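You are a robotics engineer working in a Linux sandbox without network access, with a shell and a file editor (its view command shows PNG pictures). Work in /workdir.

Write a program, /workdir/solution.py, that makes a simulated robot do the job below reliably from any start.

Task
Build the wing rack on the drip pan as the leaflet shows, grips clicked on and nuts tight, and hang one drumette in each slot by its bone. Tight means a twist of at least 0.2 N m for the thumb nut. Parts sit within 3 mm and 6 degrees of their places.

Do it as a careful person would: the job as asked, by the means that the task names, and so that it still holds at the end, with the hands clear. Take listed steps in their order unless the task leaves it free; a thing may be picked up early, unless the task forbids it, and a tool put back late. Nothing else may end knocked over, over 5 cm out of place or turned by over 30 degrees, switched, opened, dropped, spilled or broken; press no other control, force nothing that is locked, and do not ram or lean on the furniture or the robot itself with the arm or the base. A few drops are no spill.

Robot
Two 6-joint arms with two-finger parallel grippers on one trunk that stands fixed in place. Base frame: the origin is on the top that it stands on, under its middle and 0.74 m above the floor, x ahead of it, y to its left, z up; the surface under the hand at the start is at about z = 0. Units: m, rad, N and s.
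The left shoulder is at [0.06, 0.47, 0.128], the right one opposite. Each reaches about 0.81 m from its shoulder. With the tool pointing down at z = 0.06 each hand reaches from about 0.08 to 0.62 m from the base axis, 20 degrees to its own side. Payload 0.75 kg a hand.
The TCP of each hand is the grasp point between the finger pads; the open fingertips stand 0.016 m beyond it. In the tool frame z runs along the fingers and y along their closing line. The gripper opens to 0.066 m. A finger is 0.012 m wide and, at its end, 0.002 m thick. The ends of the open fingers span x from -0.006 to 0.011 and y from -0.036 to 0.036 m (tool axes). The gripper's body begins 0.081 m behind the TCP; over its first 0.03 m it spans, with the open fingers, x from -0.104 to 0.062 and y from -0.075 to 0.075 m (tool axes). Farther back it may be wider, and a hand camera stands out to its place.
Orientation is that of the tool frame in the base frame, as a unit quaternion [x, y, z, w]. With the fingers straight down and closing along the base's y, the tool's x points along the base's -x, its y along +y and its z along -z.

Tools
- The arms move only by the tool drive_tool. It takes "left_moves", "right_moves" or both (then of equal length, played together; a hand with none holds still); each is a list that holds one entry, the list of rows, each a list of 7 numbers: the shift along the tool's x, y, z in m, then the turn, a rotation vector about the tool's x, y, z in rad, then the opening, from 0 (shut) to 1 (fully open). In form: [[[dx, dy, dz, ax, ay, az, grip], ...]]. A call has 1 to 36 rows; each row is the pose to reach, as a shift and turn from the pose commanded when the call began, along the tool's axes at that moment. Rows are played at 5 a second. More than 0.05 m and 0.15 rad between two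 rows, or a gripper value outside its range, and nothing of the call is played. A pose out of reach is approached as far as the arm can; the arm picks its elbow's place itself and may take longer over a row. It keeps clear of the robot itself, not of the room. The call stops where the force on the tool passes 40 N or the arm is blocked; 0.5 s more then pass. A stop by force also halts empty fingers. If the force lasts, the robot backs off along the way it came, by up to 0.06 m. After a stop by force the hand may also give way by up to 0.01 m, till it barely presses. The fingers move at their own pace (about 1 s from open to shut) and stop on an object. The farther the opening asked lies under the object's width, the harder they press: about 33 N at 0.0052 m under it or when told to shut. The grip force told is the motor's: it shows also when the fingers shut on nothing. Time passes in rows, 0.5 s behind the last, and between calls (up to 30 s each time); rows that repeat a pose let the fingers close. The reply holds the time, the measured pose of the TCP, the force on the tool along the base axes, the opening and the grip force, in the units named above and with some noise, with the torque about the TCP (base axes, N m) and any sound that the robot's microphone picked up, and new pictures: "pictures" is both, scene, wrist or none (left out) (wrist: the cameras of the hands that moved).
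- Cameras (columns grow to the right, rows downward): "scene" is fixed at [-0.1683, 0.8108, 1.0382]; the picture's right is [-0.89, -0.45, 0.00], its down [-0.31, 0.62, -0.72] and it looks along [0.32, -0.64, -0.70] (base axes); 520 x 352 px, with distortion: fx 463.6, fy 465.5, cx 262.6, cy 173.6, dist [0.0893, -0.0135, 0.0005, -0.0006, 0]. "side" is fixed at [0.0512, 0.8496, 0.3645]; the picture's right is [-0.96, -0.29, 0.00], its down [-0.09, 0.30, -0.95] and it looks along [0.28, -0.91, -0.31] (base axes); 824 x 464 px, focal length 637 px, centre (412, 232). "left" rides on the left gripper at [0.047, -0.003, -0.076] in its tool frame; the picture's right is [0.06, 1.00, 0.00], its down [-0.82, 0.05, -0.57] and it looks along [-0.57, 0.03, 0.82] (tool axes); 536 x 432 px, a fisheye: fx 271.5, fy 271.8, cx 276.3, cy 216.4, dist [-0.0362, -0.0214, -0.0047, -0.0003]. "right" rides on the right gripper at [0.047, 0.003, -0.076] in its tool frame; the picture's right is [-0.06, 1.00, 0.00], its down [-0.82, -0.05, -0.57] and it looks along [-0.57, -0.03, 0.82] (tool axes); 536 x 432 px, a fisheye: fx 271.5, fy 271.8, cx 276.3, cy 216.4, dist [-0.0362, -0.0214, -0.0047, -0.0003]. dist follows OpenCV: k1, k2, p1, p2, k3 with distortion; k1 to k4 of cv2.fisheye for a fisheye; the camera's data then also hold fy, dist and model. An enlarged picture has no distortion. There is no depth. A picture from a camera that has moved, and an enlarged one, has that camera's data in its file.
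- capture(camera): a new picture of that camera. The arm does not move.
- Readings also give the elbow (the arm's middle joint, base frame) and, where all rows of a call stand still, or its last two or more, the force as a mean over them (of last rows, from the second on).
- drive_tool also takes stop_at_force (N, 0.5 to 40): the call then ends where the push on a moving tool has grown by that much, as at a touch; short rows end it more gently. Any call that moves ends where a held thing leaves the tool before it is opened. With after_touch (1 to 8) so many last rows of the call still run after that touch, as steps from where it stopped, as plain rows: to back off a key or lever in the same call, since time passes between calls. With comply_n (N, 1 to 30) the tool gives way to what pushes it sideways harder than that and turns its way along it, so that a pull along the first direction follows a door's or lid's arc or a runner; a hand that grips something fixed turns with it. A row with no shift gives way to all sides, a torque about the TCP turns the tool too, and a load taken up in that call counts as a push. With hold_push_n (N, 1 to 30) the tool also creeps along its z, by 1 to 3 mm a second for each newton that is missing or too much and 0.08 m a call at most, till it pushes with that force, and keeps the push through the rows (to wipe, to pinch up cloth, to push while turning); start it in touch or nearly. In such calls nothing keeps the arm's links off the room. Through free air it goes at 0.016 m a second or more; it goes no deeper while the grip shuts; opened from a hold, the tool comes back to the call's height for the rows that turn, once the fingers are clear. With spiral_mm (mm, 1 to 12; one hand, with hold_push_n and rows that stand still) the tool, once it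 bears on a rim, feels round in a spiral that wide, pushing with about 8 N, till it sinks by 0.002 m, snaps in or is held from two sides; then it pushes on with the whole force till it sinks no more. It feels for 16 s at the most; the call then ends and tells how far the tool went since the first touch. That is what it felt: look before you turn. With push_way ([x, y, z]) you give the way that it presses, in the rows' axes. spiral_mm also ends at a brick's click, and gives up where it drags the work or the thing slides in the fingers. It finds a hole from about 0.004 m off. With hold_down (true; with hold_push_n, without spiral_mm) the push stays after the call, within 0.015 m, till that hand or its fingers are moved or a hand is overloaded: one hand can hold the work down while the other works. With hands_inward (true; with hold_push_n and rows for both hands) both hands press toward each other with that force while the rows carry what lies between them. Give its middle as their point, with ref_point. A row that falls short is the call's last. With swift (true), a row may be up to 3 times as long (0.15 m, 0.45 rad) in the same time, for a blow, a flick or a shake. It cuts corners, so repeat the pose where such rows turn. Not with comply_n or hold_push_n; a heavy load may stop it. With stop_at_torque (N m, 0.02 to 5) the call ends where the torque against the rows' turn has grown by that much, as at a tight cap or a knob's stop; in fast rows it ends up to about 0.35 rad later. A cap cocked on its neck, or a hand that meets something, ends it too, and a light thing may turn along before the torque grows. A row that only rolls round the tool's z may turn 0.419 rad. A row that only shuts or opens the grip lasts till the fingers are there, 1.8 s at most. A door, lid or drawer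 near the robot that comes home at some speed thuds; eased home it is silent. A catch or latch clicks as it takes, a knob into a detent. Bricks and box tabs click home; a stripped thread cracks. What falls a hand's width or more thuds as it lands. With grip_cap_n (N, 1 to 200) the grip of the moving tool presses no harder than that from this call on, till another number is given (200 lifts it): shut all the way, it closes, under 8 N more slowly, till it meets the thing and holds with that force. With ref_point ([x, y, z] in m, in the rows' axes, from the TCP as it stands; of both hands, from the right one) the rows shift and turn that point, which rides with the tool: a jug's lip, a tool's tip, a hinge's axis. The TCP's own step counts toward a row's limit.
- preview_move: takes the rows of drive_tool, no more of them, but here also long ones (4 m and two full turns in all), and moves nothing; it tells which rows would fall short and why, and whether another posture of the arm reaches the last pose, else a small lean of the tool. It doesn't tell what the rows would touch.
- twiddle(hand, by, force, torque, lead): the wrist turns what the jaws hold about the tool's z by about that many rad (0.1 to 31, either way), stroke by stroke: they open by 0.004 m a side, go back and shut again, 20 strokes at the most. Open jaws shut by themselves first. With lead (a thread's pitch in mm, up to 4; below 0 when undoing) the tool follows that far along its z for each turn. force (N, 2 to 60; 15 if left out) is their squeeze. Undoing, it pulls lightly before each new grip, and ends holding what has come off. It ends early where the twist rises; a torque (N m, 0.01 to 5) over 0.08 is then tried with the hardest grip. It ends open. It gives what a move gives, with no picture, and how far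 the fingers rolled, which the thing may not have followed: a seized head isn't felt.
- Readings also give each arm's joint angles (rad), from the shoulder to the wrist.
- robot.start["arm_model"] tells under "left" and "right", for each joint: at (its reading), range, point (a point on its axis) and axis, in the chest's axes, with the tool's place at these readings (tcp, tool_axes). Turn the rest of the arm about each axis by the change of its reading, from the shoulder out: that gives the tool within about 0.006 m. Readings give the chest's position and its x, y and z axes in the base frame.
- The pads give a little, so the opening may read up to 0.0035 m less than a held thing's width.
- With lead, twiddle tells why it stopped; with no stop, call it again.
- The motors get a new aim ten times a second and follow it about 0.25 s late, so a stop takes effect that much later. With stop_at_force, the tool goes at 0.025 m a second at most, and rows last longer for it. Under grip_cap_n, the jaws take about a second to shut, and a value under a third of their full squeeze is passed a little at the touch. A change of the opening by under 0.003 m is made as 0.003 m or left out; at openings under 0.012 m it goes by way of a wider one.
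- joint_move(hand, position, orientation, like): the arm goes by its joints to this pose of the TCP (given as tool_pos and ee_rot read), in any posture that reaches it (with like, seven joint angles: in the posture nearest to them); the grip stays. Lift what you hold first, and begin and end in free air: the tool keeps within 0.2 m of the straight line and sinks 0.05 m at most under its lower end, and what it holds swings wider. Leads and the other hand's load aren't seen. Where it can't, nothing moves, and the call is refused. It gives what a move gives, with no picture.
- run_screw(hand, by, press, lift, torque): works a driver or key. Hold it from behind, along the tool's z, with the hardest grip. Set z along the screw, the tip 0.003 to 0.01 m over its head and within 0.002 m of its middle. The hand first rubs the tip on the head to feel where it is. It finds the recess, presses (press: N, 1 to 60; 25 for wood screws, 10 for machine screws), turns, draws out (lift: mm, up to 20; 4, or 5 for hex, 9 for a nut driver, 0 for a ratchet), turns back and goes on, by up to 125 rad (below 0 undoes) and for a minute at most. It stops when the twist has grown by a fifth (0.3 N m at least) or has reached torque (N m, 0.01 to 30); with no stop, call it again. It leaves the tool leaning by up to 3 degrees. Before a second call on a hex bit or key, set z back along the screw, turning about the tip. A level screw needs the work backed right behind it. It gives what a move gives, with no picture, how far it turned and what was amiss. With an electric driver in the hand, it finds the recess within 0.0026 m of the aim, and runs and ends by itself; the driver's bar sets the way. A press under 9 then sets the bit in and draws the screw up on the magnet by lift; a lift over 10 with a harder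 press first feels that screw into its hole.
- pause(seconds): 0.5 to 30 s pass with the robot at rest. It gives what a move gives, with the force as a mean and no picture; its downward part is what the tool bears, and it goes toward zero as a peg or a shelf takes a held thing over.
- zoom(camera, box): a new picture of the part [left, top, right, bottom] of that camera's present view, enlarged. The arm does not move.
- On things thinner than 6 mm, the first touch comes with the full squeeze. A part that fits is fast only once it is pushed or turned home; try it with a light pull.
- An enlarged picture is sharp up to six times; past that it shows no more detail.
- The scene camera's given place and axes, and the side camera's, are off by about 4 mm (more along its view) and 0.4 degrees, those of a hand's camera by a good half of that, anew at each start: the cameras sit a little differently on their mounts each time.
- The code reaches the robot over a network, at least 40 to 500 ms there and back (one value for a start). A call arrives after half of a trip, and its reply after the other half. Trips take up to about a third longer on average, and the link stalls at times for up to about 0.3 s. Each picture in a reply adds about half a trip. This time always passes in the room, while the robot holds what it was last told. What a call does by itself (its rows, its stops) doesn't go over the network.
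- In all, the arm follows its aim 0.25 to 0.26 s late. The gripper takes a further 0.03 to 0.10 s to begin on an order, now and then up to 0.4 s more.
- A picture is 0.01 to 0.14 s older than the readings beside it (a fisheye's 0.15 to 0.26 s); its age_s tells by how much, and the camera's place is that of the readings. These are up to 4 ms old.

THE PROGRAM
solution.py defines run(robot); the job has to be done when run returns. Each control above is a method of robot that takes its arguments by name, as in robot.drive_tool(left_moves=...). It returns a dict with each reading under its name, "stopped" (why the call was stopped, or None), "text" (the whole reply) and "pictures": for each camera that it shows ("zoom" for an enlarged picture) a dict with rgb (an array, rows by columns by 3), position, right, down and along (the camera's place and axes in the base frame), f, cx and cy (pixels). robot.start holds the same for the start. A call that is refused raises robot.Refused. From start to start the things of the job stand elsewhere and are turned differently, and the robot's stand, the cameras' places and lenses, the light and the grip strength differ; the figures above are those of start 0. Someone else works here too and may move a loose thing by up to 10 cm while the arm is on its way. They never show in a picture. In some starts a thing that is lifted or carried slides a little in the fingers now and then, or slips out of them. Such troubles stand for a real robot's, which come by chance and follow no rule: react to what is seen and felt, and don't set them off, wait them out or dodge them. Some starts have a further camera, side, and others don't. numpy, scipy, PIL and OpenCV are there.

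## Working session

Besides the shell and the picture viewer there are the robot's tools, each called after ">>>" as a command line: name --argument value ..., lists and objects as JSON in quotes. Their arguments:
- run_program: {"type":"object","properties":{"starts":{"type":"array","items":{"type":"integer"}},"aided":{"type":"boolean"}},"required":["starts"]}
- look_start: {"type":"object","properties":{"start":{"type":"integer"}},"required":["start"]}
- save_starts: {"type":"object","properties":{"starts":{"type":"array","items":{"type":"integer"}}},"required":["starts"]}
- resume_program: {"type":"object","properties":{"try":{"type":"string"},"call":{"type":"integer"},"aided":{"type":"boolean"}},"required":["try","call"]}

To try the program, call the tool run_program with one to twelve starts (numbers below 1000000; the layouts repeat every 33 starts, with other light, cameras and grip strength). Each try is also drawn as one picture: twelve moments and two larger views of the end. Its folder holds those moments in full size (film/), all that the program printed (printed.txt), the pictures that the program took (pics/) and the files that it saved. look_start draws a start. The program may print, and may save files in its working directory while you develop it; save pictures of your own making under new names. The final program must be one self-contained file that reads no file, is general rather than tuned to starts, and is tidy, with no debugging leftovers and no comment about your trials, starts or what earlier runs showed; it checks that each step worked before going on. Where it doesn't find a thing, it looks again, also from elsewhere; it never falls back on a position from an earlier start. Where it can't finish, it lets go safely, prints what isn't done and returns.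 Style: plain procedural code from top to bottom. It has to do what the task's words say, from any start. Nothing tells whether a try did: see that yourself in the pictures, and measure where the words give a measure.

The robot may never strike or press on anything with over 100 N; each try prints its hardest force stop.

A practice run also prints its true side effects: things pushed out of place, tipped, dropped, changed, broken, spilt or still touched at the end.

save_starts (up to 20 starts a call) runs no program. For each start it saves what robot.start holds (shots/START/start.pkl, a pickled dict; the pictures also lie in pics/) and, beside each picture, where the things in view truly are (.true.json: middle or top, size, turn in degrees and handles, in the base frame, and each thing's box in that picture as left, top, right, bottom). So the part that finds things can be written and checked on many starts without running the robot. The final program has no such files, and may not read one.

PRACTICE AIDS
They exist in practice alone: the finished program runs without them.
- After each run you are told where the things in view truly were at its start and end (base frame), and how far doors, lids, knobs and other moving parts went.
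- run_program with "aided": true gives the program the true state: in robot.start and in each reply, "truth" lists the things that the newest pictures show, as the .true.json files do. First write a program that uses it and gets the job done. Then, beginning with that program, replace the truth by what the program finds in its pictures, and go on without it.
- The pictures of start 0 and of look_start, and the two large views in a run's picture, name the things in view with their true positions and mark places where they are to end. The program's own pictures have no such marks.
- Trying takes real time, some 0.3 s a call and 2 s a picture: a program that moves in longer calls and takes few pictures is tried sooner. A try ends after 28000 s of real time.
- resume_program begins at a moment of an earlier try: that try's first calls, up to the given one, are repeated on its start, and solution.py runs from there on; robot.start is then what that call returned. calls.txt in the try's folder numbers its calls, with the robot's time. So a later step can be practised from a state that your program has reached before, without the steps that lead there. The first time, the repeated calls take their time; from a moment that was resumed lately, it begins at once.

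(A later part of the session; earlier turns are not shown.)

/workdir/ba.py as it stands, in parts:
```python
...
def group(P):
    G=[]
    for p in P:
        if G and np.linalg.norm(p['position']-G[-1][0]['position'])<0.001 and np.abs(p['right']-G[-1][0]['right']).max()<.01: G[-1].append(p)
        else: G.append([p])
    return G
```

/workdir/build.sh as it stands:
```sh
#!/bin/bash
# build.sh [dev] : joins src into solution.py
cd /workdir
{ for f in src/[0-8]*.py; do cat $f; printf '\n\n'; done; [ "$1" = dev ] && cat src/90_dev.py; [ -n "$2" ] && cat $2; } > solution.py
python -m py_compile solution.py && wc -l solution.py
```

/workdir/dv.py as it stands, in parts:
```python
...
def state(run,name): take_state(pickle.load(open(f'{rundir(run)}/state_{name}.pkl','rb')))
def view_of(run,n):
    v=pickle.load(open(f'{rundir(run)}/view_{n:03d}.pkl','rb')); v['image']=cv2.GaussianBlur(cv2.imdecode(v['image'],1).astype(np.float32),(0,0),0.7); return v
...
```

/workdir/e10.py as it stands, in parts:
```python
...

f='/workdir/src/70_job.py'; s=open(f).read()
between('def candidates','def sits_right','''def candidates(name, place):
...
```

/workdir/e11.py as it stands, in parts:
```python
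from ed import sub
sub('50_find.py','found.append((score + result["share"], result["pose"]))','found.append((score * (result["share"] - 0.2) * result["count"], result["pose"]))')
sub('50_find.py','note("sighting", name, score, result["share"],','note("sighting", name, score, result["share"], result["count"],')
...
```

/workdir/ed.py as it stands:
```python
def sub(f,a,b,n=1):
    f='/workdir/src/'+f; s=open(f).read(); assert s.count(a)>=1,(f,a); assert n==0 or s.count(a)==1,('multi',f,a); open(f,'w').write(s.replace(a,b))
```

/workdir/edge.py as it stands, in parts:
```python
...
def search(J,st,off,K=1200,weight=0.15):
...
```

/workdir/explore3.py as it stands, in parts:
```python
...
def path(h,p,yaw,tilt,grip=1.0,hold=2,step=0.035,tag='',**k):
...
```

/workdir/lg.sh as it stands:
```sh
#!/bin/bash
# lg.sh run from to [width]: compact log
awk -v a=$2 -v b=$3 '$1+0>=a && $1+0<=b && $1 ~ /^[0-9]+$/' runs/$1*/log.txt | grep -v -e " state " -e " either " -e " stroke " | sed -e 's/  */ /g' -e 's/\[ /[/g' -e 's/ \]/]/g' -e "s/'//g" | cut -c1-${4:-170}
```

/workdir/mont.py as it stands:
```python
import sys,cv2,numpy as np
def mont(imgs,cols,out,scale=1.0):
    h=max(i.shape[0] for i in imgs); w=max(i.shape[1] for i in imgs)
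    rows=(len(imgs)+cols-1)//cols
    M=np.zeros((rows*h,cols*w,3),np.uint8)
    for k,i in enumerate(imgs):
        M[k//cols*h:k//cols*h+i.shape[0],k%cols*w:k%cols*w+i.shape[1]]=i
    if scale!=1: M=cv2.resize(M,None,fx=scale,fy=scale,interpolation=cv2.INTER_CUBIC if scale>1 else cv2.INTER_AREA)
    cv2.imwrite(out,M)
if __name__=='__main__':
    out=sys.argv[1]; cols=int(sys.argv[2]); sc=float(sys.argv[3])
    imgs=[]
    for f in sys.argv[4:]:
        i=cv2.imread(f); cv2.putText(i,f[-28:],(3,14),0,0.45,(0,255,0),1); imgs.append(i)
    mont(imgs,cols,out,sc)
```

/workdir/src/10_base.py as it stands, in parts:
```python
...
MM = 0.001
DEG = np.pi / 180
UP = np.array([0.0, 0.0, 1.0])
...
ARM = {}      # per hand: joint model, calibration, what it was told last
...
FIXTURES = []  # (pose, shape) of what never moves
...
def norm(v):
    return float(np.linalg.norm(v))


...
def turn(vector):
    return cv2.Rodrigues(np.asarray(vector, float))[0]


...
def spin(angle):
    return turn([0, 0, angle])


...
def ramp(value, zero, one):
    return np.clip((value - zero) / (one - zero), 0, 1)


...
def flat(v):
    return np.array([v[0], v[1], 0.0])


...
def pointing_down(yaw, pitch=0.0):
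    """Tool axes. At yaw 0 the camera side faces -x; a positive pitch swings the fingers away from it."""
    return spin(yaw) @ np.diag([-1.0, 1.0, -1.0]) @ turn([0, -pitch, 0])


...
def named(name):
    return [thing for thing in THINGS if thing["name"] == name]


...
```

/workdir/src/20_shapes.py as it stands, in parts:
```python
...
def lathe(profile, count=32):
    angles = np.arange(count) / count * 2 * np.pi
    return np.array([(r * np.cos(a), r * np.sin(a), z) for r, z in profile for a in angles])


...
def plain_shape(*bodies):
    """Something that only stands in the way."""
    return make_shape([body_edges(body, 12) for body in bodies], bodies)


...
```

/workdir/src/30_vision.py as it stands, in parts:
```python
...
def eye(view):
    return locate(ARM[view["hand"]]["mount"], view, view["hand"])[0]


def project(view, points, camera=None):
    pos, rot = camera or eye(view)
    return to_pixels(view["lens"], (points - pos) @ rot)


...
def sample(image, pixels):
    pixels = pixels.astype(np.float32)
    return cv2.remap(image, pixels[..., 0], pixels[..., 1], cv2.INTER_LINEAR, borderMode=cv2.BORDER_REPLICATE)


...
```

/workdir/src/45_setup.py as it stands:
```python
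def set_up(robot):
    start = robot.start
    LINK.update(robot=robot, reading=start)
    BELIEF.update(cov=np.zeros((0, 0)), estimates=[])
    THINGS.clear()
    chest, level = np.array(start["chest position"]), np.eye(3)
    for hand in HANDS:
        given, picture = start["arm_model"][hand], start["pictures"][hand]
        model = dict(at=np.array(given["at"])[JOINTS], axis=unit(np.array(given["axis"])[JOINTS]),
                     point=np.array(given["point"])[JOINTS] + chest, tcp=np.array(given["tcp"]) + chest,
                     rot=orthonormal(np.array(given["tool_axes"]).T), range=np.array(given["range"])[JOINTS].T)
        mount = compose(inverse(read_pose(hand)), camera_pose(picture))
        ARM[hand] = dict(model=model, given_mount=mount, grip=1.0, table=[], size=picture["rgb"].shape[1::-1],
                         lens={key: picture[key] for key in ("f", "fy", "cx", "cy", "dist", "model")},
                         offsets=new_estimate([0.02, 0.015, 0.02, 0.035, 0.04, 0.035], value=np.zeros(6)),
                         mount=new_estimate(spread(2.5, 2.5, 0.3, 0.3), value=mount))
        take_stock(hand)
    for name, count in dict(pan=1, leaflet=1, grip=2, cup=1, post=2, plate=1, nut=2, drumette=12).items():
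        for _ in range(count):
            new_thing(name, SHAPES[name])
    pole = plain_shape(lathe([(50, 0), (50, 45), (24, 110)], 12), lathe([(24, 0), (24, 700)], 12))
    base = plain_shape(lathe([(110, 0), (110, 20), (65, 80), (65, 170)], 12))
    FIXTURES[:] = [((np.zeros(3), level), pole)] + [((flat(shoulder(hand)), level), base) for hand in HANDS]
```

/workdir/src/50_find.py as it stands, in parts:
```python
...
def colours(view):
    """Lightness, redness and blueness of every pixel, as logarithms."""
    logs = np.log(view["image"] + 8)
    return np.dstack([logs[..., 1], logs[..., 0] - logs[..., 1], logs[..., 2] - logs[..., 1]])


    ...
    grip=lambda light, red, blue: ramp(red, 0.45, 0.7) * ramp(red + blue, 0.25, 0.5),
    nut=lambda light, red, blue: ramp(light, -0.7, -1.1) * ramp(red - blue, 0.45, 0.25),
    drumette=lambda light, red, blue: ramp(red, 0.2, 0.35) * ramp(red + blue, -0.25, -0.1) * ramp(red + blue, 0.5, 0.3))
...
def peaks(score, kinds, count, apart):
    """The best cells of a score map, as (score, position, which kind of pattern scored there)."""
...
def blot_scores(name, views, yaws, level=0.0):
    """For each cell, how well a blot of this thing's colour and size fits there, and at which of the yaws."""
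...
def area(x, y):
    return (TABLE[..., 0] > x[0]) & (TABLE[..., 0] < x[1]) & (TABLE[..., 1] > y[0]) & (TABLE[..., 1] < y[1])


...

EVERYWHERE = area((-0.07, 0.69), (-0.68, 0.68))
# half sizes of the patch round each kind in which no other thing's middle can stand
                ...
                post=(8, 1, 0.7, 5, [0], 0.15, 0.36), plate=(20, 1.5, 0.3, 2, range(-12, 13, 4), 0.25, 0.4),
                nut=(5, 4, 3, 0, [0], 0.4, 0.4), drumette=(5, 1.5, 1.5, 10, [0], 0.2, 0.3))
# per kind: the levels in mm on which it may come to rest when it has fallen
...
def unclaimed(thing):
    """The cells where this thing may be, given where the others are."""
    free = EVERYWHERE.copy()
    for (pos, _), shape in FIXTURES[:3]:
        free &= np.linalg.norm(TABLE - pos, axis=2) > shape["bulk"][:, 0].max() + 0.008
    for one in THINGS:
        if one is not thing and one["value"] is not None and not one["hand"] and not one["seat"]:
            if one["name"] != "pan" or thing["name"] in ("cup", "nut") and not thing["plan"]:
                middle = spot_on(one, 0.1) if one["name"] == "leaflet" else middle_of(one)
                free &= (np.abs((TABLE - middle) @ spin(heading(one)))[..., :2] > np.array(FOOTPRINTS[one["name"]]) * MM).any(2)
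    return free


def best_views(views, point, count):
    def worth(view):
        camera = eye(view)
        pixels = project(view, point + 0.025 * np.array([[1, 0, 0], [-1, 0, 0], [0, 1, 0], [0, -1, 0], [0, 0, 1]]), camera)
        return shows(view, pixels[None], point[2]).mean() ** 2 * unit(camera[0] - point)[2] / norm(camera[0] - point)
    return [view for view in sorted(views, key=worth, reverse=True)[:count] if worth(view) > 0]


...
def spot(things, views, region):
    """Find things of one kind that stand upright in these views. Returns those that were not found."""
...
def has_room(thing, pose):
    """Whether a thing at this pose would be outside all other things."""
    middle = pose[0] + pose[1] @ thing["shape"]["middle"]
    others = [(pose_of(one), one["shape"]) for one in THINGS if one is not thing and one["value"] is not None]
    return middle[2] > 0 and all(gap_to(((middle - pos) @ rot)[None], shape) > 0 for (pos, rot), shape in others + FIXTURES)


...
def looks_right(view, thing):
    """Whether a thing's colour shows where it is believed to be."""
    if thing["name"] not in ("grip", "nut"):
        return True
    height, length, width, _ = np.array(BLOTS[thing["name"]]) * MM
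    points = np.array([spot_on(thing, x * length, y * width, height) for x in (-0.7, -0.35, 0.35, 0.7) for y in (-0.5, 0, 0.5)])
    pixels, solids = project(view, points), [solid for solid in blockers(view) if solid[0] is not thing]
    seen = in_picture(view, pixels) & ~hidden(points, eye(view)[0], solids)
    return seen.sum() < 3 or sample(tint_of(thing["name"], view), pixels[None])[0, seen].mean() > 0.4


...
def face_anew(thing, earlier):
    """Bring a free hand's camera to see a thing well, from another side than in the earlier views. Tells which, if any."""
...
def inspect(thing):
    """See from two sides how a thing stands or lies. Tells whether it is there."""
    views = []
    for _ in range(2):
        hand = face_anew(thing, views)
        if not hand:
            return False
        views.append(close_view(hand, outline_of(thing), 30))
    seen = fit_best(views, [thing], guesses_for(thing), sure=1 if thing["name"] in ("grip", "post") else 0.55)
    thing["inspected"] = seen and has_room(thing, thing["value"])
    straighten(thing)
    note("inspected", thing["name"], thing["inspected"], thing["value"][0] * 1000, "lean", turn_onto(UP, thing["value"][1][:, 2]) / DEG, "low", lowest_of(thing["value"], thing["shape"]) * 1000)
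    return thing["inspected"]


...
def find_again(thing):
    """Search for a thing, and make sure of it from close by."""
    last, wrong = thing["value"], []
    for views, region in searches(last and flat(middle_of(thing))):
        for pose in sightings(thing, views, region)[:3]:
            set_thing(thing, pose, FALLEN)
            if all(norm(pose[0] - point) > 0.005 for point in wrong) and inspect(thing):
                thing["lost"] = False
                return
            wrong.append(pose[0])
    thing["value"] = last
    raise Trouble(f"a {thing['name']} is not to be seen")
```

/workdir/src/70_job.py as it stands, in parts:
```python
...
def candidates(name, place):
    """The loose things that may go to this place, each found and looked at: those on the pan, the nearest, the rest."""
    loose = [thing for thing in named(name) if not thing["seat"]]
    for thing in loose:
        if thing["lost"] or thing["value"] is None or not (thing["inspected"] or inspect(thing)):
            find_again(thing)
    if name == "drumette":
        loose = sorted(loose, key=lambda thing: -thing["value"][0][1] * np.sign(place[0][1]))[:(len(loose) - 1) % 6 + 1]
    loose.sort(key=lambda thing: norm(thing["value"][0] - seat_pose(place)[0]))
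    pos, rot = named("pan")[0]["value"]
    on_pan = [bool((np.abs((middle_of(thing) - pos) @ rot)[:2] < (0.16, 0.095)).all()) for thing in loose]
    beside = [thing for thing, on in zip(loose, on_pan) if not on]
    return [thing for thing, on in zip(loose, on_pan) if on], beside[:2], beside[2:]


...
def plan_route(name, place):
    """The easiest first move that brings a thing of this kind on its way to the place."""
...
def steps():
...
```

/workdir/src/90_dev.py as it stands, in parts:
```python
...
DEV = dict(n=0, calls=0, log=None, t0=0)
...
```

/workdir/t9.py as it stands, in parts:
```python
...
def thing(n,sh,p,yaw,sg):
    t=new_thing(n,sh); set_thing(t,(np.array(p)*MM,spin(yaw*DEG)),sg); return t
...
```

View /workdir/v/a.png

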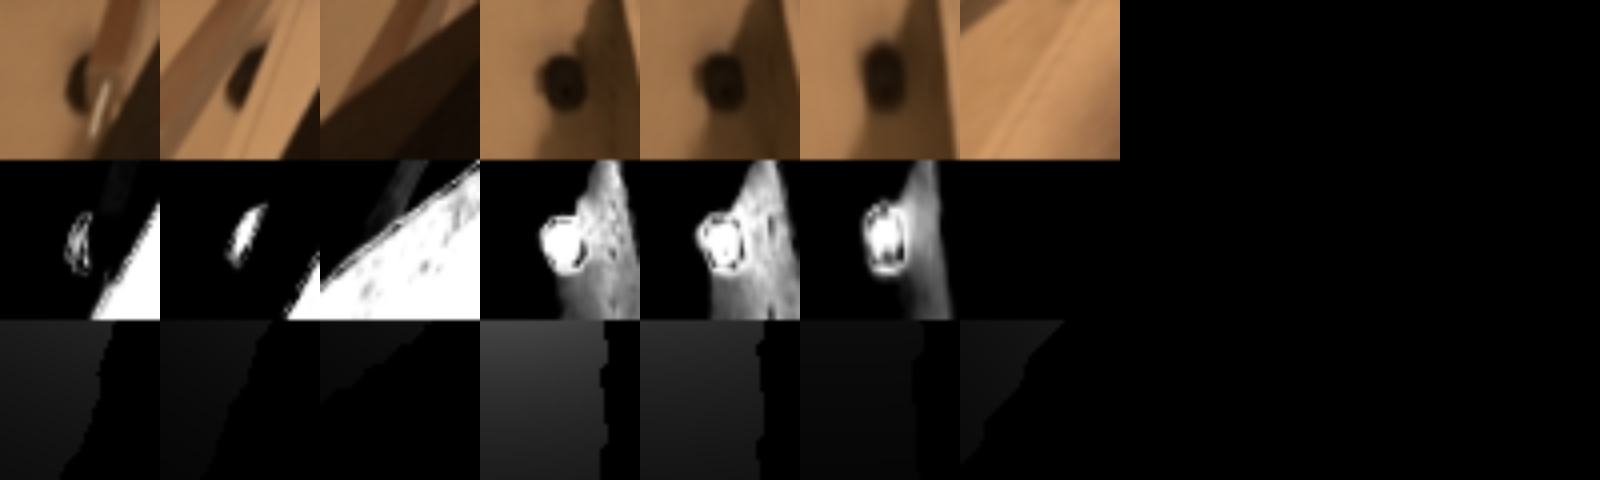

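```bash
cd /workdir; cat > t92.py <<'E'
from dv import *
import re
from scipy.optimize import minimize, differential_evolution
state('039_start188','finding_the_parts')
D=pickle.load(open('runs/040_start0/probe.pkl','rb'))
cases=[]
for bear,z,lean,rl,nm,rs,text in D:
    m=re.search(r"fall short: row ([\d, ]+) \(row (\d+): ([^;]*); short by ([\d.]+)",text)
    if not m or 'body' not in m.group(3) or bear>1: continue
    k=int(m.group(2))-1-nm
    if k<0: continue
    r=rs[k]+min(float(m.group(4)),0.01)
    rot=spin(bear)@turn([0,-lean*DEG,0])@pointing_down(rl*DEG*0.97 if abs(rl)<170 else 165*DEG)
    pose=(spin(bear)@[r,0,z],rot)
    if norm(pose[0][:2]-0.2*rot[:2,2])<0.12: continue
    cases.append((pose,(z,lean,rl,r)))
POS=np.array([c[0][0] for c in cases])*1000; ROT=np.array([c[0][1] for c in cases])
def gaps(p):
    h,x0,a,z0,R1,x1,z1,R2,x2,z2,R3=p
    C=np.array([[x0,a,z0],[x0,-a,z0],[x1,0,z1],[x2,0,z2]]); R=np.array([R1,R1,R2,R3])
    P=POS[:,None]+np.einsum('nij,kj->nki',ROT,C)
    P[...,2]=np.maximum(P[...,2]-h,0)
    return (np.linalg.norm(P,axis=2)-R).min(1)
def cost(p):
    g=gaps(p); return (np.where(g>0,8*g,-g)).sum()
res=differential_evolution(cost,[(40,160),(-30,30),(20,90),(-130,-50),(60,150),(-110,-20),(-150,-70),(50,150),(-20,60),(-100,10),(50,150)],seed=1,maxiter=600,tol=1e-4)
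print(res.x.round(),res.fun); g=gaps(res.x); print(np.percentile(g,[0,10,50,90,100]))
for c,x in zip(cases,g):
    if x>2 or x<-22: print(c[1],round(x))
E
python t92.py
cat > t93.py <<'E'
from dv import *
for run in sorted(os.listdir('runs')):
    if run[:3] not in ('037','038','039'): continue
    state(run,'finding_the_parts')
    views=[view_of(run,n) for n in range(1,29)]
    out=[]
    for nut in named('nut'):
        if nut['value'] is None: continue
        v=best_views(views,nut['value'][0]+0.02*UP,1)[0]
        pts=np.array([nut['value'][0]+[0.008*np.cos(a),0.008*np.sin(a),0.017] for a in np.arange(0,6.2,0.5)])
        rel=sample(colours(v),project(v,pts)[None])[0]-np.median(ARM[v['hand']]['table'],axis=0)
        out.append('%s L%.2f (%.2f) rb%.2f'%((nut['value'][0]*1000).round()[:2],np.median(rel[:,0]),rel[:,0].max(),np.median(rel[:,1]-rel[:,2])))
    print(run,*out)
E
python t93.py
```

```text
[  70.   -0.   56.  -50.  150. -104. -137.  134.   34.  -52.  150.] 2612.9503812920884
[-45.99 -28.09 -14.64   0.01  12.7 ]
(0.012, -30, -90, np.float64(0.14999999999999986)) -23
(0.012, -30, 0, np.float64(0.11799999999999983)) -36
(0.012, -30, 90, np.float64(0.14999999999999986)) -23
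(0.012, -15, -90, np.float64(0.16399999999999987)) -27
(0.012, -15, -30, np.float64(0.13999999999999985)) -24
(0.012, -15, 0, np.float64(0.12599999999999983)) -44
(0.012, -15, 90, np.float64(0.15999999999999986)) -31
(0.012, -15, 120, np.float64(0.15999999999999986)) -23
(0.012, 0, -90, np.float64(0.17799999999999988)) -28
(0.012, 0, -30, np.float64(0.15499999999999986)) -24
(0.012, 0, 0, np.float64(0.14999999999999986)) -34
(0.012, 0, 90, np.float64(0.17599999999999988)) -30
(0.012, 20, -120, np.float64(0.21999999999999992)) 7
(0.012, 20, 60, np.float64(0.21599999999999991)) 7
(0.012, 20, 120, np.float64(0.2149999999999999)) 2
(0.04, -15, -90, np.float64(0.15999999999999986)) -27
(0.04, -15, -30, np.float64(0.13699999999999984)) -24
(0.04, -15, 0, np.float64(0.12599999999999983)) -40
(0.04, -15, 90, np.float64(0.15999999999999986)) -27
(0.04, 0, -90, np.float64(0.17499999999999988)) -30
(0.04, 0, -30, np.float64(0.14999999999999986)) -27
(0.04, 0, 0, np.float64(0.13599999999999984)) -46
(0.04, 0, 90, np.float64(0.17399999999999988)) -31
(0.08, -30, -150, np.float64(0.13999999999999985)) 10
(0.08, -30, -120, np.float64(0.14999999999999986)) 5
(0.08, -30, -60, np.float64(0.14899999999999985)) 6
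(0.08, -30, -30, np.float64(0.13599999999999984)) 4
(0.08, -30, 30, np.float64(0.14599999999999985)) 13
(0.08, -30, 60, np.float64(0.15399999999999986)) 10
(0.08, -30, 90, np.float64(0.15399999999999986)) 3
(0.08, -15, 0, np.float64(0.12699999999999984)) -23
(0.08, 0, -120, np.float64(0.15799999999999986)) -25
(0.08, 0, -90, np.float64(0.15999999999999986)) -30
(0.08, 0, -60, np.float64(0.14999999999999986)) -28
(0.08, 0, -30, np.float64(0.13399999999999984)) -28
(0.08, 0, 0, np.float64(0.12599999999999983)) -39
(0.08, 0, 90, np.float64(0.15899999999999986)) -31
(0.08, 0, 120, np.float64(0.14999999999999986)) -32
(0.08, 0, 150, np.float64(0.13499999999999984)) -22
(0.13, -15, -90, np.float64(0.07499999999999979)) -23
(0.13, -15, 90, np.float64(0.07599999999999979)) -23
037_start133 [ 382. -324.] L-1.42 (-1.39) rb0.10 [ 394. -217.] L-1.30 (-1.27) rb0.02
037_start134 [ 445. -251.] L-1.11 (-0.75) rb0.13 [ 447. -170.] L-1.30 (-0.59) rb0.02
037_start135 [ 550. -212.] L-1.49 (-1.45) rb0.15 [406. -98.] L-1.26 (-1.22) rb0.01
037_start136 [419. -95.] L-1.56 (-1.51) rb0.14 [ 532. -224.] L-1.41 (-1.36) rb0.15
037_start137 [ 378. -118.] L-1.27 (-1.22) rb0.01 [ 493. -204.] L-1.53 (-1.49) rb0.16
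037_start139 [ 435. -274.] L-1.44 (-1.43) rb0.09 [498. -86.] L-1.36 (-1.33) rb0.06
037_start148 [ 486. -269.] L-1.55 (-1.51) rb0.12 [457. -94.] L-0.65 (-0.60) rb0.21
037_start149 [ 458. -197.] L-1.37 (-1.34) rb0.04 [ 516. -300.] L-1.44 (-0.62) rb0.13
037_start150 [ 469. -372.] L-1.30 (-1.27) rb0.08 [ 463. -219.] L-1.39 (-0.49) rb0.06
037_start156 [ 427. -110.] L-1.36 (-1.30) rb0.05 [ 465. -166.] L-1.41 (-1.39) rb0.07
038_start171 [422. -89.] L-1.25 (-1.20) rb0.00 [ 556. -186.] L-1.55 (-1.41) rb0.16
038_start173 [ 446. -292.] L-1.49 (-1.46) rb0.10 [ 433. -223.] L-1.39 (-1.37) rb0.05Traceback (most recent call last):
  File "/workdir/t93.py", line 4, in <module>
    state(run,'finding_the_parts')
    ~~~~~^^^^^^^^^^^^^^^^^^^^^^^^^
  File "/workdir/dv.py", line 8, in state
    def state(run,name): take_state(pickle.load(open(f'{rundir(run)}/state_{name}.pkl','rb')))
                                                ~~~~^^^^^^^^^^^^^^^^^^^^^^^^^^^^^^^^^^^^^^^^
FileNotFoundError: [Errno 2] No such file or directory: '/workdir/runs/038_start174/state_finding_the_parts.pkl'
```

```bash
cd /workdir; rm -rf src_bak6; cp -r src src_bak6; cat t74.py | head -30; python - <<'E'
from ed import sub
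sub('45_setup.py','''    base = plain_shape(lathe([(110, 0), (110, 20), (65, 80), (65, 170)], 12))''',
'''    base = plain_shape(lathe([(128, 0), (128, 25), (87, 90), (87, 172)], 16))   # with the berth that the arm gives it''')
sub('50_find.py','''EVERYWHERE = area((-0.07, 0.69), (-0.68, 0.68))''','''EVERYWHERE = area((0.04, 0.69), (-0.68, 0.68)) | area((-0.07, 0.05), (-0.38, 0.38))''')
sub('50_find.py','''ramp(light, -0.7, -1.1) * ramp(red - blue, 0.45, 0.25)''','''ramp(light, -0.65, -1.3) * ramp(red - blue, 0.45, 0.25)''')
sub('50_find.py','''nut=(5, 4, 3, 0, [0], 0.4, 0.4)''','''nut=(5, 4, 3, 0, [0], 0.25, 0.4)''')
sub('50_find.py','''shape["bulk"][:, 0].max() + 0.008''','''shape["bulk"][:, 0].max() + 0.006''')
E
cat > t93.py <<'E'
from dv import *
from multiprocessing import Pool
def one(run):
    if not os.path.exists(f'runs/{run}/state_finding_the_parts.pkl'): return ''
    state(run,'finding_the_parts')
    views=[view_of(run,n) for n in range(1,29)]
    del FIXTURES[3:]
    old=[n['value'][0] for n in named('nut') if n['value'] is not None]
    for n in named('nut')+named('cup'): n['value']=None
    sc,b=blot_scores('nut',views,[0])
    pk=peaks(np.where(unclaimed(named('nut')[0]),sc,-1),b,4,0.026)
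    miss=spot(named('nut'),views,EVERYWHERE)
    return run+' '+' '.join('%.2f%s'%(s,'*' if any(norm(flat(p-o))<0.012 for o in old) else str((p[:2]*1000).round())) for s,p,_ in pk)+' missing %d '%len(miss)+' '.join('ok' if any(norm(n['value'][0]-o)<0.006 for o in old) else str(n['value'][0]*1000) for n in named('nut') if n['value'] is not None)
DEV['log']=open(os.devnull,'w')
for r in Pool(4).map(one,[r for r in sorted(os.listdir('runs')) if r[:3] in ('037','038','039')]): print(r)
E
nproc; time python t93.py
```

```text
# planner on fallen things
from dv import *
import io
DEV['log']=io.StringIO(); rng=np.random.default_rng(1)
S={l:d for l,s,*d in steps()}
for kind,st,place,tilts in (('drumette','left_drumette_1',S['left drumette 2'][1],(97,)),('post','drawing_the_pan_into_reach',S['post 1'][1],(90,)),('cup','grip_2',S['steam cup'][1],(90,180)),('nut','plate',S['nut 1'][0],(65,90,180)),('grip','finding_the_parts',S['grip 1'][1],(90,180))):
    if len(sys.argv)>1 and kind not in sys.argv[1:]: continue
    for tilt in tilts:
        out=[]
        for k in range(8):
            state('037_start133',st)
            loose=[t for t in named(kind) if not t['seat']]; t=loose[0]
            for o in loose[1:]: o['name']='other'
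            while True:
                p=np.array([rng.uniform(.12,.45),rng.uniform(.1,.4) if kind=='drumette' else rng.uniform(-.4,-.1),0])
                rot=tilted(rng.uniform(0,6.28),tilt*DEG) if kind!='grip' else spin(rng.uniform(0,6.28))@turn([tilt*DEG,0,0])
                pose=resting(SHAPES[kind],rot,p)
                if least_gap([(pose,SHAPES[kind])],surroundings('left',[t],alone=True))>0.002: break
            t.update(value=pose,inspected=True,shape=SHAPES[kind]); t0=time.time()
            try:
                q=plan_route(kind,place); out.append('%s%.0f(%d>%d)'%(q['hand'][0],q['cost'],np.arccos(-q['first'][1][2,2])/DEG,np.arccos(-q['last'][1][2,2])/DEG))
            except Trouble: out.append('NONE@%d,%d,%d'%(p[0]*1000,p[1]*1000,bearing(rot[:,2])/DEG))
            out[-1]+='/%.0fs'%(time.time()-t0)
        print(kind,tilt,' '.join(out),flush=True)
2
037_start133 0.72* 0.53* 0.15[ 353. -130.] 0.15[  23. -360.] missing 0 ok ok
037_start134 0.51* 0.51* 0.24[ 13. -55.] 0.14[405. -83.] missing 0 ok ok
037_start135 0.68* 0.61* 0.16[313. -38.] 0.14[ 325. -625.] missing 0 ok ok
037_start136 0.72* 0.60* 0.20[  3. -58.] 0.13[ 348. -645.] missing 0 ok ok
037_start137 0.65* 0.59* 0.22[ -2. -58.] 0.16[335. -25.] missing 0 ok ok
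037_start139 0.77* 0.70* 0.19[ 13. -55.] 0.17[405. -33.] missing 0 ok ok
037_start148 0.68* 0.58* 0.16[ 13. -55.] 0.14[395. -28.] missing 0 ok ok
037_start149 0.74* 0.55* 0.16[ 403. -133.] 0.12[160. 530.] missing 0 ok ok
037_start150 0.72* 0.55* 0.16[ 403. -130.] 0.15[300. 672.] missing 0 ok ok
037_start156 0.59* 0.58* 0.22[  23. -360.] 0.20[ 105. -363.] missing 0 ok ok
038_start171 0.65* 0.59* 0.29[  8. -58.] 0.20[348. -25.] missing 0 ok ok
038_start173 0.67* 0.64* 0.17[ 403. -130.] 0.17[ 13. -55.] missing 0 ok ok

038_start175 0.60* 0.42* 0.21[ 13. -55.] 0.15[  18. -363.] missing 0 ok ok
038_start176 0.78* 0.71* 0.18[  0. -58.] 0.13[ 378. -128.] missing 0 ok ok
038_start177 0.61* 0.53* 0.27[ 13. -55.] 0.14[ 353. -640.] missing 0 ok ok
038_start178 0.74* 0.61* 0.19[  0. -58.] 0.15[ 275. -628.] missing 0 ok ok
038_start179 0.67* 0.60* 0.25[ 13. -55.] 0.16[  23. -360.] missing 0 ok ok
038_start180 0.63* 0.49* 0.20[ 168. -425.] 0.18[ 13. -55.] missing 0 ok ok
038_start184 0.68* 0.57* 0.24[175. 485.] 0.23[ 15. -55.] missing 0 ok ok
039_start174 0.77* 0.67* 0.16[ 623. -195.] 0.15[298. -23.] missing 0 ok ok
039_start185 0.72* 0.68* 0.22[ 13. -55.] 0.18[ 170. -433.] missing 0 ok ok
039_start186 0.70* 0.62* 0.27[  5. -58.] 0.14[ 620. -570.] missing 0 ok ok
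039_start187 0.77* 0.57* 0.16[  15. -363.] 0.15[303. -43.] missing 0 ok ok
039_start188 0.75* 0.58* 0.15[  98. -360.] 0.13[ 380. -163.] missing 0 ok ok
039_start190 0.72* 0.68* 0.22[  0. -58.] 0.15[ 395. -125.] missing 0 ok ok
039_start191 0.68* 0.67* 0.18[170. 432.] 0.16[ 13. -55.] missing 0 ok ok
039_start192 0.70* 0.68* 0.27[  0. -58.] 0.19[  15. -363.] missing 0 ok ok
039_start193 0.71* 0.41[ 620. -185.] 0.33[  5. -58.] 0.17[ 30. -48.] missing 0 ok [ 625.1  -183.08   -2.06]
real	0m55.877s
user	1m47.655s
sys	0m1.294s
```

```bash
cd /workdir; python - <<'E'
from ed import sub
sub('45_setup.py','lathe([(50, 0), (50, 45), (24, 110)], 12)','lathe([(58, 0), (58, 30), (24, 110)], 12)')
E
cat > t94.py <<'E'
from dv import *
S={l:d for l,s,*d in steps()}
def newfix():
    base = plain_shape(lathe([(128, 0), (128, 25), (87, 90), (87, 172)], 16))
    for k in (1,2): FIXTURES[k]=(FIXTURES[k][0],base)
keep_state=lambda n:None
if __name__=='__main__':
  for run,st,p in (('039_start188','grip_2',(179,-567)),('039_start187','grip_2',(209,-450)),('039_start187','grip_2',(146,-338)),('039_start187','grip_2',(-18,-248)),('039_start187','grip_2',(65,-158)),('039_start187','grip_2',(470,-518))):
    state(run,st); newfix(); c=named('cup')[0]; c.update(value=(np.array([*p,0])*MM,np.eye(3)),inspected=True); t=time.time()
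    try: plan_route('cup',S['steam cup'][1])
    except Trouble as e: print(e)
    print(time.time()-t)
  state('039_start193','plate'); newfix()
  n=named('nut'); n[0].update(name='other'); n[1].update(value=(np.array([.622,-.184,0]),np.eye(3)),inspected=True,lost=False); t=time.time()
  try: plan_route('nut',S['nut 2'][0])
  except Trouble as e: print(e)
  print(time.time()-t)
  for k in ('park','travel'): globals()[k]=lambda *a:print('go',a[0],*(a[1][0]*1000,a[1][1][:,2]) if len(a)>1 else ())
  print(face_anew(n[1],[]))
E
sed -i 's/^from dv import \*/exec(open("dv.py").read())/' t94.py; python t94.py
```

```text
 194  424.8 plan cup right cost 2.61 open 62.00 tool [-2.96  1.71 -9.4 ] [-0.04  3.45 -9.39] from [ 179. -567.    0.] to [0. 0. 4.]
0.4794645309448242
 136  270.9 plan cup right cost 2.91 open 62.00 tool [-2.96 -1.71 -9.4 ] [ 0.02  3.43 -9.39] from [ 209. -450.    0.] to [0. 0. 4.]
0.42669081687927246
 136  270.9 plan cup right cost 3.49 open 62.00 tool [-1.5  -0.87 -9.85] [ 0.02  1.75 -9.85] from [ 146. -338.    0.] to [0. 0. 4.]
0.47949695587158203
 136  270.9 plan cup right cost 0.88 open 62.00 tool [-0.87  1.5  -9.85] [ 0.02  1.75 -9.85] from [ -18. -248.    0.] to [0. 0. 4.]
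0.15608000755310059
 136  270.9 plan cup right cost 0.88 open 62.00 tool [ 0.    1.74 -9.85] [ 0.02  1.75 -9.85] from [  65. -158.    0.] to [0. 0. 4.]
0.1768355369567871
 136  270.9 plan cup right cost 1.13 open 62.00 tool [  0.   0. -10.] [  0.02   0.01 -10.  ] from [ 470. -518.    0.] to [0. 0. 4.]
0.18906593322753906
 356  719.6 plan nut right cost 6.85 open 42.00 tool [ 2.5   4.33 -8.66] [-4.33  2.5  -8.66] from [ 622. -184.    0.] to ('spot', array([153.3 ,  65.32, 114.8 ]))
1.1897282600402832
go left
go right [ 574.52 -213.84   92.25] [ 0.37  0.21 -0.91]
right
```

```bash
cd /workdir; n=$(grep "STEP post 1" runs/039_start191/log.txt | awk '{print $1}'); ./lg.sh 039_start191 $n 900 200 | grep -v " best " | head -75
```

```text
 199 384.1 fit 054_69 pan 0.65 d[0.4 0. 0.] r[-0. -0. -2.4] 
 199 384.1 STEP post 1
 199 384.1 plan post right cost 0.20 open 34.00 tool [1.7 0.1 -9.9] [0.2 1.7 -9.8] from [416.5 -134.8 9.1] to [-136. 0. 4.]
 202 390.8 fit 055_70 post 0.46 d[0. -0.5 -0.3] r[-0.4 -0. -0.7] 
 206 397.5 take post miss [0.2 0.4 -0.4] width 15.00 force 33.00 moved [-0.8 0.3 -0.1]
 208 401.8 DROP post [373.2 -106.2 109.1] on pan [155.9 -164.5 109.1]
 209 403.0 * drive_tool None heard: thud
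 210 404.5 TROUBLE injected drop
 218 415.5 sighting post 0.31 0.39 139 [333.8 -185.7 23.8] lean [-0.9 -92.7 0.]
 218 415.5 sighting post 0.25 0.31 193 [245.2 -183.7 8.1] lean [1.8 84. -0.]
 218 415.5 sighting post 0.25 0.46 228 [371.9 -32.7 22.4] lean [-9.1 -90.2 0.]
 218 415.5 sighting post 0.21 0.34 228 [311.2 -185. 12.8] lean [0.8 88.9 -0.]
 218 415.5 sighting post 0.21 0.40 245 [263.8 -40.9 8.9] lean [-5.5 -80. 0.]
 218 415.5 sighting post 0.20 0.36 78 [305.8 -184.3 10.6] lean [-0.6 -88.7 0.]
 218 415.5 sighting post 0.30 0.38 126 [334.3 -185.3 27.3] lean [-0.3 -91.2 0.]
 218 415.5 sighting post 0.26 0.47 224 [371.7 -33.1 23.5] lean [-8. -89.1 0.]
 218 415.5 sighting post 0.24 0.32 219 [249.4 -184.1 20.3] lean [1.3 86.3 -0.]
 218 415.5 sighting post 0.22 0.36 77 [307.2 -185.5 26.5] lean [-0.5 -90.8 0.]
 218 415.5 sighting post 0.21 0.33 262 [488.5 -113.7 17.6] lean [4. -86.1 0.]
 222 444.5 fit 059_71 post 0.32 d[0. 0. 0.] r[0. 0. 0.] REJECTED
 222 444.5 inspected post False [308.6 -27.5 14.4] lean [0. 0. 0.] low 14.36
 226 453.3 fit 061_72 post 0.38 d[0. 0. 0.] r[0. 0. 0.] REJECTED
 226 453.3 inspected post False [201.6 -36.6 2.] lean [0. 0. -0.] low 2.00
 230 463.2 sighting post 0.30 0.42 341 [365.4 -24.6 10.] lean [-9.2 -89.7 0.]
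 230 463.2 sighting post 0.27 0.32 215 [321.2 -31.9 16.1] lean [-9.1 -89.6 0.]
 230 463.2 sighting post 0.27 0.45 296 [84.6 5.1 7.3] lean [12.8 84.2 -0.]
 230 463.2 sighting post 0.26 0.57 406 [373.9 -105.8 8.5] lean [0.1 0.1 -0.]
 230 463.2 sighting post 0.27 0.32 257 [327.6 -20.1 7.7] lean [-4.4 -82.5 0.]
 230 463.2 sighting post 0.27 0.43 305 [87.9 1.8 13.3] lean [14.1 82.3 -0.]
 230 463.2 sighting post 0.26 0.34 316 [348.8 -235. 28.7] lean [8.6 -90.7 0.]
 230 463.2 sighting post 0.25 0.35 277 [379.8 -236.7 24.7] lean [8.4 -91.8 0.]
 234 501.1 fit 065_73 post 0.53 d[0.8 0.5 -0.6] r[0. -0.1 -1.9] 
 234 501.1 inspected post True [374.8 -105.5 7.9] lean [0. -0.1 0.] low 7.84
 234 501.1 plan post right cost 0.19 open 34.00 tool [1.6 0.1 -9.9] [0.2 1.7 -9.8] from [504.2 -134.6 7.4] to [-136. 0. 4.]
 236 505.7 fit 066_74 post 0.48 d[0.3 -1.1 0.1] r[-0.6 -0. 1.6] 
 241 513.4 take post miss [-0.3 0.1 0.7] width 15.10 force 32.80 moved [-0.1 0.5 -1.1]
 245 523.7 fit 068_75 pan 0.63 d[-0.3 1.7 0.] r[-0. 0.1 -0.4] 
 245 523.7 fit 068_76 post 0.55 d[1.2 -0.9 -0.3] r[0.5 1.6 0.3] pan 0.64 d[-0.1 -0. 0.] r[-0. 0. 0.] 
 246 525.5 DROP post [99.9 91.6 46.8] on pan [-134.2 4.6 46.6]
 248 527.9 TROUBLE injected drop
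 257 544.5 sighting post 0.40 0.44 224 [96.4 -12.1 21.1] lean [4.7 85.7 -0.]
 257 544.5 sighting post 0.37 0.59 290 [95.4 49.5 14.5] lean [91. -10.5 0.]
 257 544.5 sighting post 0.32 0.52 181 [99.8 83.3 4.9] lean [82.8 -9.9 0.]
 257 544.5 sighting post 0.30 0.33 273 [202.3 167.6 20.] lean [-2.5 -100.5 0.]
 257 544.5 sighting post 0.29 0.39 304 [97.4 51.2 -4.7] lean [9.1 -6.8 0.]
 257 544.5 sighting post 0.27 0.38 187 [108.9 171.4 5.3] lean [8.1 87.8 -0.]
 257 544.5 sighting post 0.27 0.36 248 [94.3 108.8 4.9] lean [-0.1 -1. 0.]
 257 544.5 sighting post 0.26 0.43 298 [205.9 -0.2 15.9] lean [-4.9 -94.6 0.]
 257 544.5 sighting post 0.39 0.46 224 [96.1 -8.5 25.7] lean [6. 86.6 -0.]
 257 544.5 sighting post 0.37 0.70 228 [97.5 63.3 8.7] lean [74.6 -10.3 0.]
 257 544.5 sighting post 0.30 0.38 224 [200.8 167.2 19.1] lean [-8.6 -87.4 0.]
 257 544.5 sighting post 0.28 0.36 267 [96.7 170.8 28.1] lean [8.7 95.6 -0.]
 257 544.5 sighting post 0.27 0.40 287 [100.1 12.2 16.6] lean [1.6 83.8 -0.]
 257 544.5 sighting post 0.26 0.34 228 [99.3 96.5 17.7] lean [-8.3 -4. 0.]
 257 544.5 sighting post 0.26 0.33 228 [86.7 73.5 25.4] lean [-87.2 8.3 0.]
 262 574.6 fit 072_77 post 0.62 d[0.5 -0.3 1.6] r[-0.5 1.3 -0.1] 
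 262 574.6 inspected post True [82.3 -34.3 40.5] lean [-104.4 13.5 0.] low 4.66
 262 574.6 plan post left cost 14.00 open 34.00 tool [-1.3 -8.1 -5.7] [-2.1 7.4 -6.4] from [82.3 -34.3 40.5] to (spot, array([185., 230., 0.]))
 265 589.3 fit 073_78 post 0.71 d[0.5 -3.8 -0.5] r[-0.1 -0.2 -0.2] 
 278 605.0 take post miss [1.4 1.3 -1.6] width 23.30 force 32.70 moved [-1.5 -1.5 1.2]
 280 608.0 TROUBLE a post is not where it was
 285 615.7 sighting post 0.37 0.74 187 [93.3 -35.5 38.4] lean [-105.4 -0.4 0.]
 285 615.7 sighting post 0.34 0.67 228 [95.3 63.2 1.4] lean [74.3 -0.9 0.]
 285 615.7 sighting post 0.34 0.47 211 [103.1 -4.4 12.6] lean [4.3 87.1 -0.]
 285 615.7 sighting post 0.27 0.45 271 [209.8 5. 15.2] lean [0. -94.9 0.]
 285 615.7 sighting post 0.24 0.42 294 [92.8 -0.7 17.2] lean [-92.2 -1.8 0.]
 285 615.7 sighting post 0.23 0.38 199 [80. 174. 6.6] lean [87. 3.9 -0.]
 285 615.7 sighting post 0.22 0.53 292 [94.6 36.2 21.] lean [96.6 0.3 -0.]
 285 615.7 sighting post 0.38 0.75 177 [93.3 -35.4 38.6] lean [-104. 2. 0.]
 285 615.7 sighting post 0.35 0.52 207 [101.5 -7.1 27.9] lean [6.6 91.4 -0.]
 285 615.7 sighting post 0.30 0.74 229 [94.6 67.7 14.4] lean [77.6 -1.2 0.]
 285 615.7 sighting post 0.26 0.44 269 [209.2 10.9 25.4] lean [2. -96.9 0.]
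 285 615.7 sighting post 0.25 0.42 158 [91. 72.1 23.3] lean [-88. 4.4 0.]
 285 615.7 sighting post 0.23 0.35 213 [85.2 165.8 34.4] lean [99.9 -0.9 0.]
 285 615.7 sighting post 0.23 0.49 294 [94.1 40.1 28.4] lean [93.2 -0. 0.]
```

```bash
cd /workdir; n=$(grep "STEP right drumette 1" runs/039_start192/log.txt | awk '{print $1}'); ./lg.sh 039_start192 $n $((n+110)) 200 | grep -v " best " | head -45
```

```text
 945 1768.9 fit 257_165 drumette 0.60 d[0.2 -0.1 -0.7] r[-1.5 0.2 1.3] plate 0.57 d[0.1 -0.1 0.2] r[-0.6 -0. -0.1] 
 945 1768.9 seated drumette [0.1 0.4 -0.7] lean [-1.5 0.2 1.3]
 945 1768.9 STEP right drumette 1
 945 1768.9 plan drumette right cost 0.44 open 38.00 tool [1.4 0.7 -9.9] [0.7 1.4 -9.9] from [344.1 -300.6 5.4] to [105. -29.7 45.7]
 948 1776.3 fit 258_166 drumette 0.41 d[0.1 -0.7 2.7] r[0.2 -0.6 11.5] 
 952 1782.5 take drumette miss [0.3 -0.2 0.9] width 16.10 force 32.70 moved [-0.4 0.1 -1.1]
 954 1788.3 DROP drumette [363.6 -65.4 119.4] on pan [102. -95. 117.2]
 955 1789.5 * drive_tool None heard: thud
 956 1790.8 TROUBLE injected drop
 964 1800.6 sighting drumette 0.58 0.35 204 [384.9 -119.7 21.1] lean [-85.4 -51.5 0.]
 964 1800.6 sighting drumette 0.30 0.44 168 [259. -91.4 18.3] lean [-35.2 90.6 0.]
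 968 1809.8 fit 262_167 drumette 0.18 d[0. 0. 0.] r[0. 0. 0.] REJECTED
 968 1809.8 inspected drumette False [365.4 -87.3 2.] lean [0. 0. 0.] low 2.00
 972 1820.5 fit 264_168 drumette 0.20 d[0. 0. 0.] r[0. 0. 0.] REJECTED
 972 1820.5 inspected drumette False [294.5 -77.6 2.] lean [0. 0. -0.] low 2.00
 976 1830.6 sighting drumette 0.53 0.32 317 [368.9 -122.2 22.4] lean [-92.4 16.3 0.]
 976 1830.6 sighting drumette 0.38 0.64 167 [192.5 55.9 23.6] lean [94.6 25.8 -0.]
 981 1847.6 fit 268_169 drumette 0.42 d[0.3 -0.3 -0.5] r[-1.8 2.9 0.1] 
 981 1847.6 inspected drumette True [191.8 55.3 23.] lean [93.6 26.8 -0.] low 3.13
 981 1847.6 plan drumette right cost 13.80 open 29.00 tool [-2. 7.1 -6.8] [-7.4 -2.1 -6.4] from [191.8 55.3 23.] to (spot, array([140., -175., 0.]))
 984 1862.0 TROUBLE the right hand did not get to where it was sent
 987 1866.7 plan drumette right cost 15.80 open 29.00 tool [-2. 7.1 -6.8] [-7.4 -2.1 -6.4] from [191.8 55.3 23.] to (spot, array([140., -175., 0.]))
 989 1872.5 TROUBLE the right hand did not get to where it was sent
 992 1877.2 plan drumette right cost 17.80 open 29.00 tool [-2. 7.1 -6.8] [-7.4 -2.1 -6.4] from [191.8 55.3 23.] to (spot, array([140., -175., 0.]))
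 994 1883.0 TROUBLE the right hand did not get to where it was sent
 997 1887.7 plan drumette right cost 19.80 open 29.00 tool [-2. 7.1 -6.8] [-7.4 -2.1 -6.4] from [191.8 55.3 23.] to (spot, array([140., -175., 0.]))
 999 1893.5 TROUBLE the right hand did not get to where it was sent
1002 1898.2 plan drumette right cost 21.80 open 29.00 tool [-2. 7.1 -6.8] [-7.4 -2.1 -6.4] from [191.8 55.3 23.] to (spot, array([140., -175., 0.]))
1004 1903.8 TROUBLE the right hand did not get to where it was sent
1004 1903.8 FAILED right drumette 1
1008 1912.8 STEP right drumette 2
1008 1912.8 plan drumette right cost 0.36 open 38.00 tool [1.5 0.8 -9.9] [0.7 1.4 -9.9] from [278.6 -297.1 5.] to [63. -29.7 45.7]
1010 1915.6 fit 269_170 drumette 0.42 d[-0.7 -0.2 1.7] r[0.1 0.3 15.4] 
1013 1920.7 take drumette miss [-0.3 0.4 0.6] width 16.10 force 33.10 moved [-0.3 -0.8 -2.7]
1017 1927.0 fit 271_171 plate 0.48 d[0.8 1.6 0.] r[-0.7 0.2 -0.4] 
1017 1927.0 fit 271_172 drumette 0.44 d[-0.1 -0. -0.1] r[0.2 -0.2 1.3] plate 0.50 d[0.7 -1.1 0.8] r[-0.6 0.3 -0.1] 
1023 1935.2 fit 273_173 plate 0.48 d[-0. -0.4 0.5] r[-0.6 -0.2 -0.2] 
1023 1935.2 fit 273_174 drumette 0.50 d[-0.3 -0.5 -0.1] r[0.4 -0.3 0.4] plate 0.50 d[-0.3 -0.9 1.] r[-0.1 0.1 0.5] 
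1023 1935.2 hang in [1.4 -0.9 10.9] [-2.5, -3.6, -1.4]
1026 1939.3 hang down [-0.3 -0. 7.9] room -6.52 [-1.8, -2.5, -1.8]
1030 1944.0 fit 274_175 plate 0.55 d[0.6 -0. 0.5] r[-1.2 -0.3 -0.3] 
1031 1944.0 fit 275_176 drumette 0.48 d[-0.5 -0.8 0.3] r[-1.7 -0.3 9.8] plate 0.55 d[0.1 -0.3 0.] r[-0.5 -0.2 0.1] 
1031 1944.0 seated drumette [-0.8 0.1 -0.1] lean [-1.7 -0.3 9.8]
1043 1959.6 take drumette miss [0.2 0.8 0.7] width 16.30 force 33.30 moved [0.3 0.4 -0.8]
1047 1962.7 fit 277_177 plate 0.52 d[-0.5 -0.3 0.7] r[-0.1 0.3 0.5] 
```

```bash
cd /workdir; python - <<'E'
from ed import sub
sub('70_job.py','''        if thing["lost"] or thing["value"] is None or not (thing["inspected"] or inspect(thing)):
            find_again(thing)''','''        if thing["lost"] or thing["value"] is None or not (thing["inspected"] or inspect(thing)):
            find_again(thing)''')
sub('50_find.py','''    views = []
    for _ in range(2):
        hand = face_anew(thing, views)''','''    views, thing["lost"] = [], True
    for _ in range(2):
        hand = face_anew(thing, views)''')
sub('50_find.py','''    thing["inspected"] = seen and has_room(thing, thing["value"])
''','''    seen = seen and has_room(thing, thing["value"])
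    thing.update(inspected=seen, lost=not seen)
''')
sub('50_find.py','''    return thing["inspected"]
''','''    return seen
''')
sub('50_find.py','''                thing["lost"] = False
                return
''','''                return
''')
E
./build.sh dev; df -h /workdir | tail -1
```

```text
2510 solution.py
/dev/vda        252G   14G   68G  17% /
```

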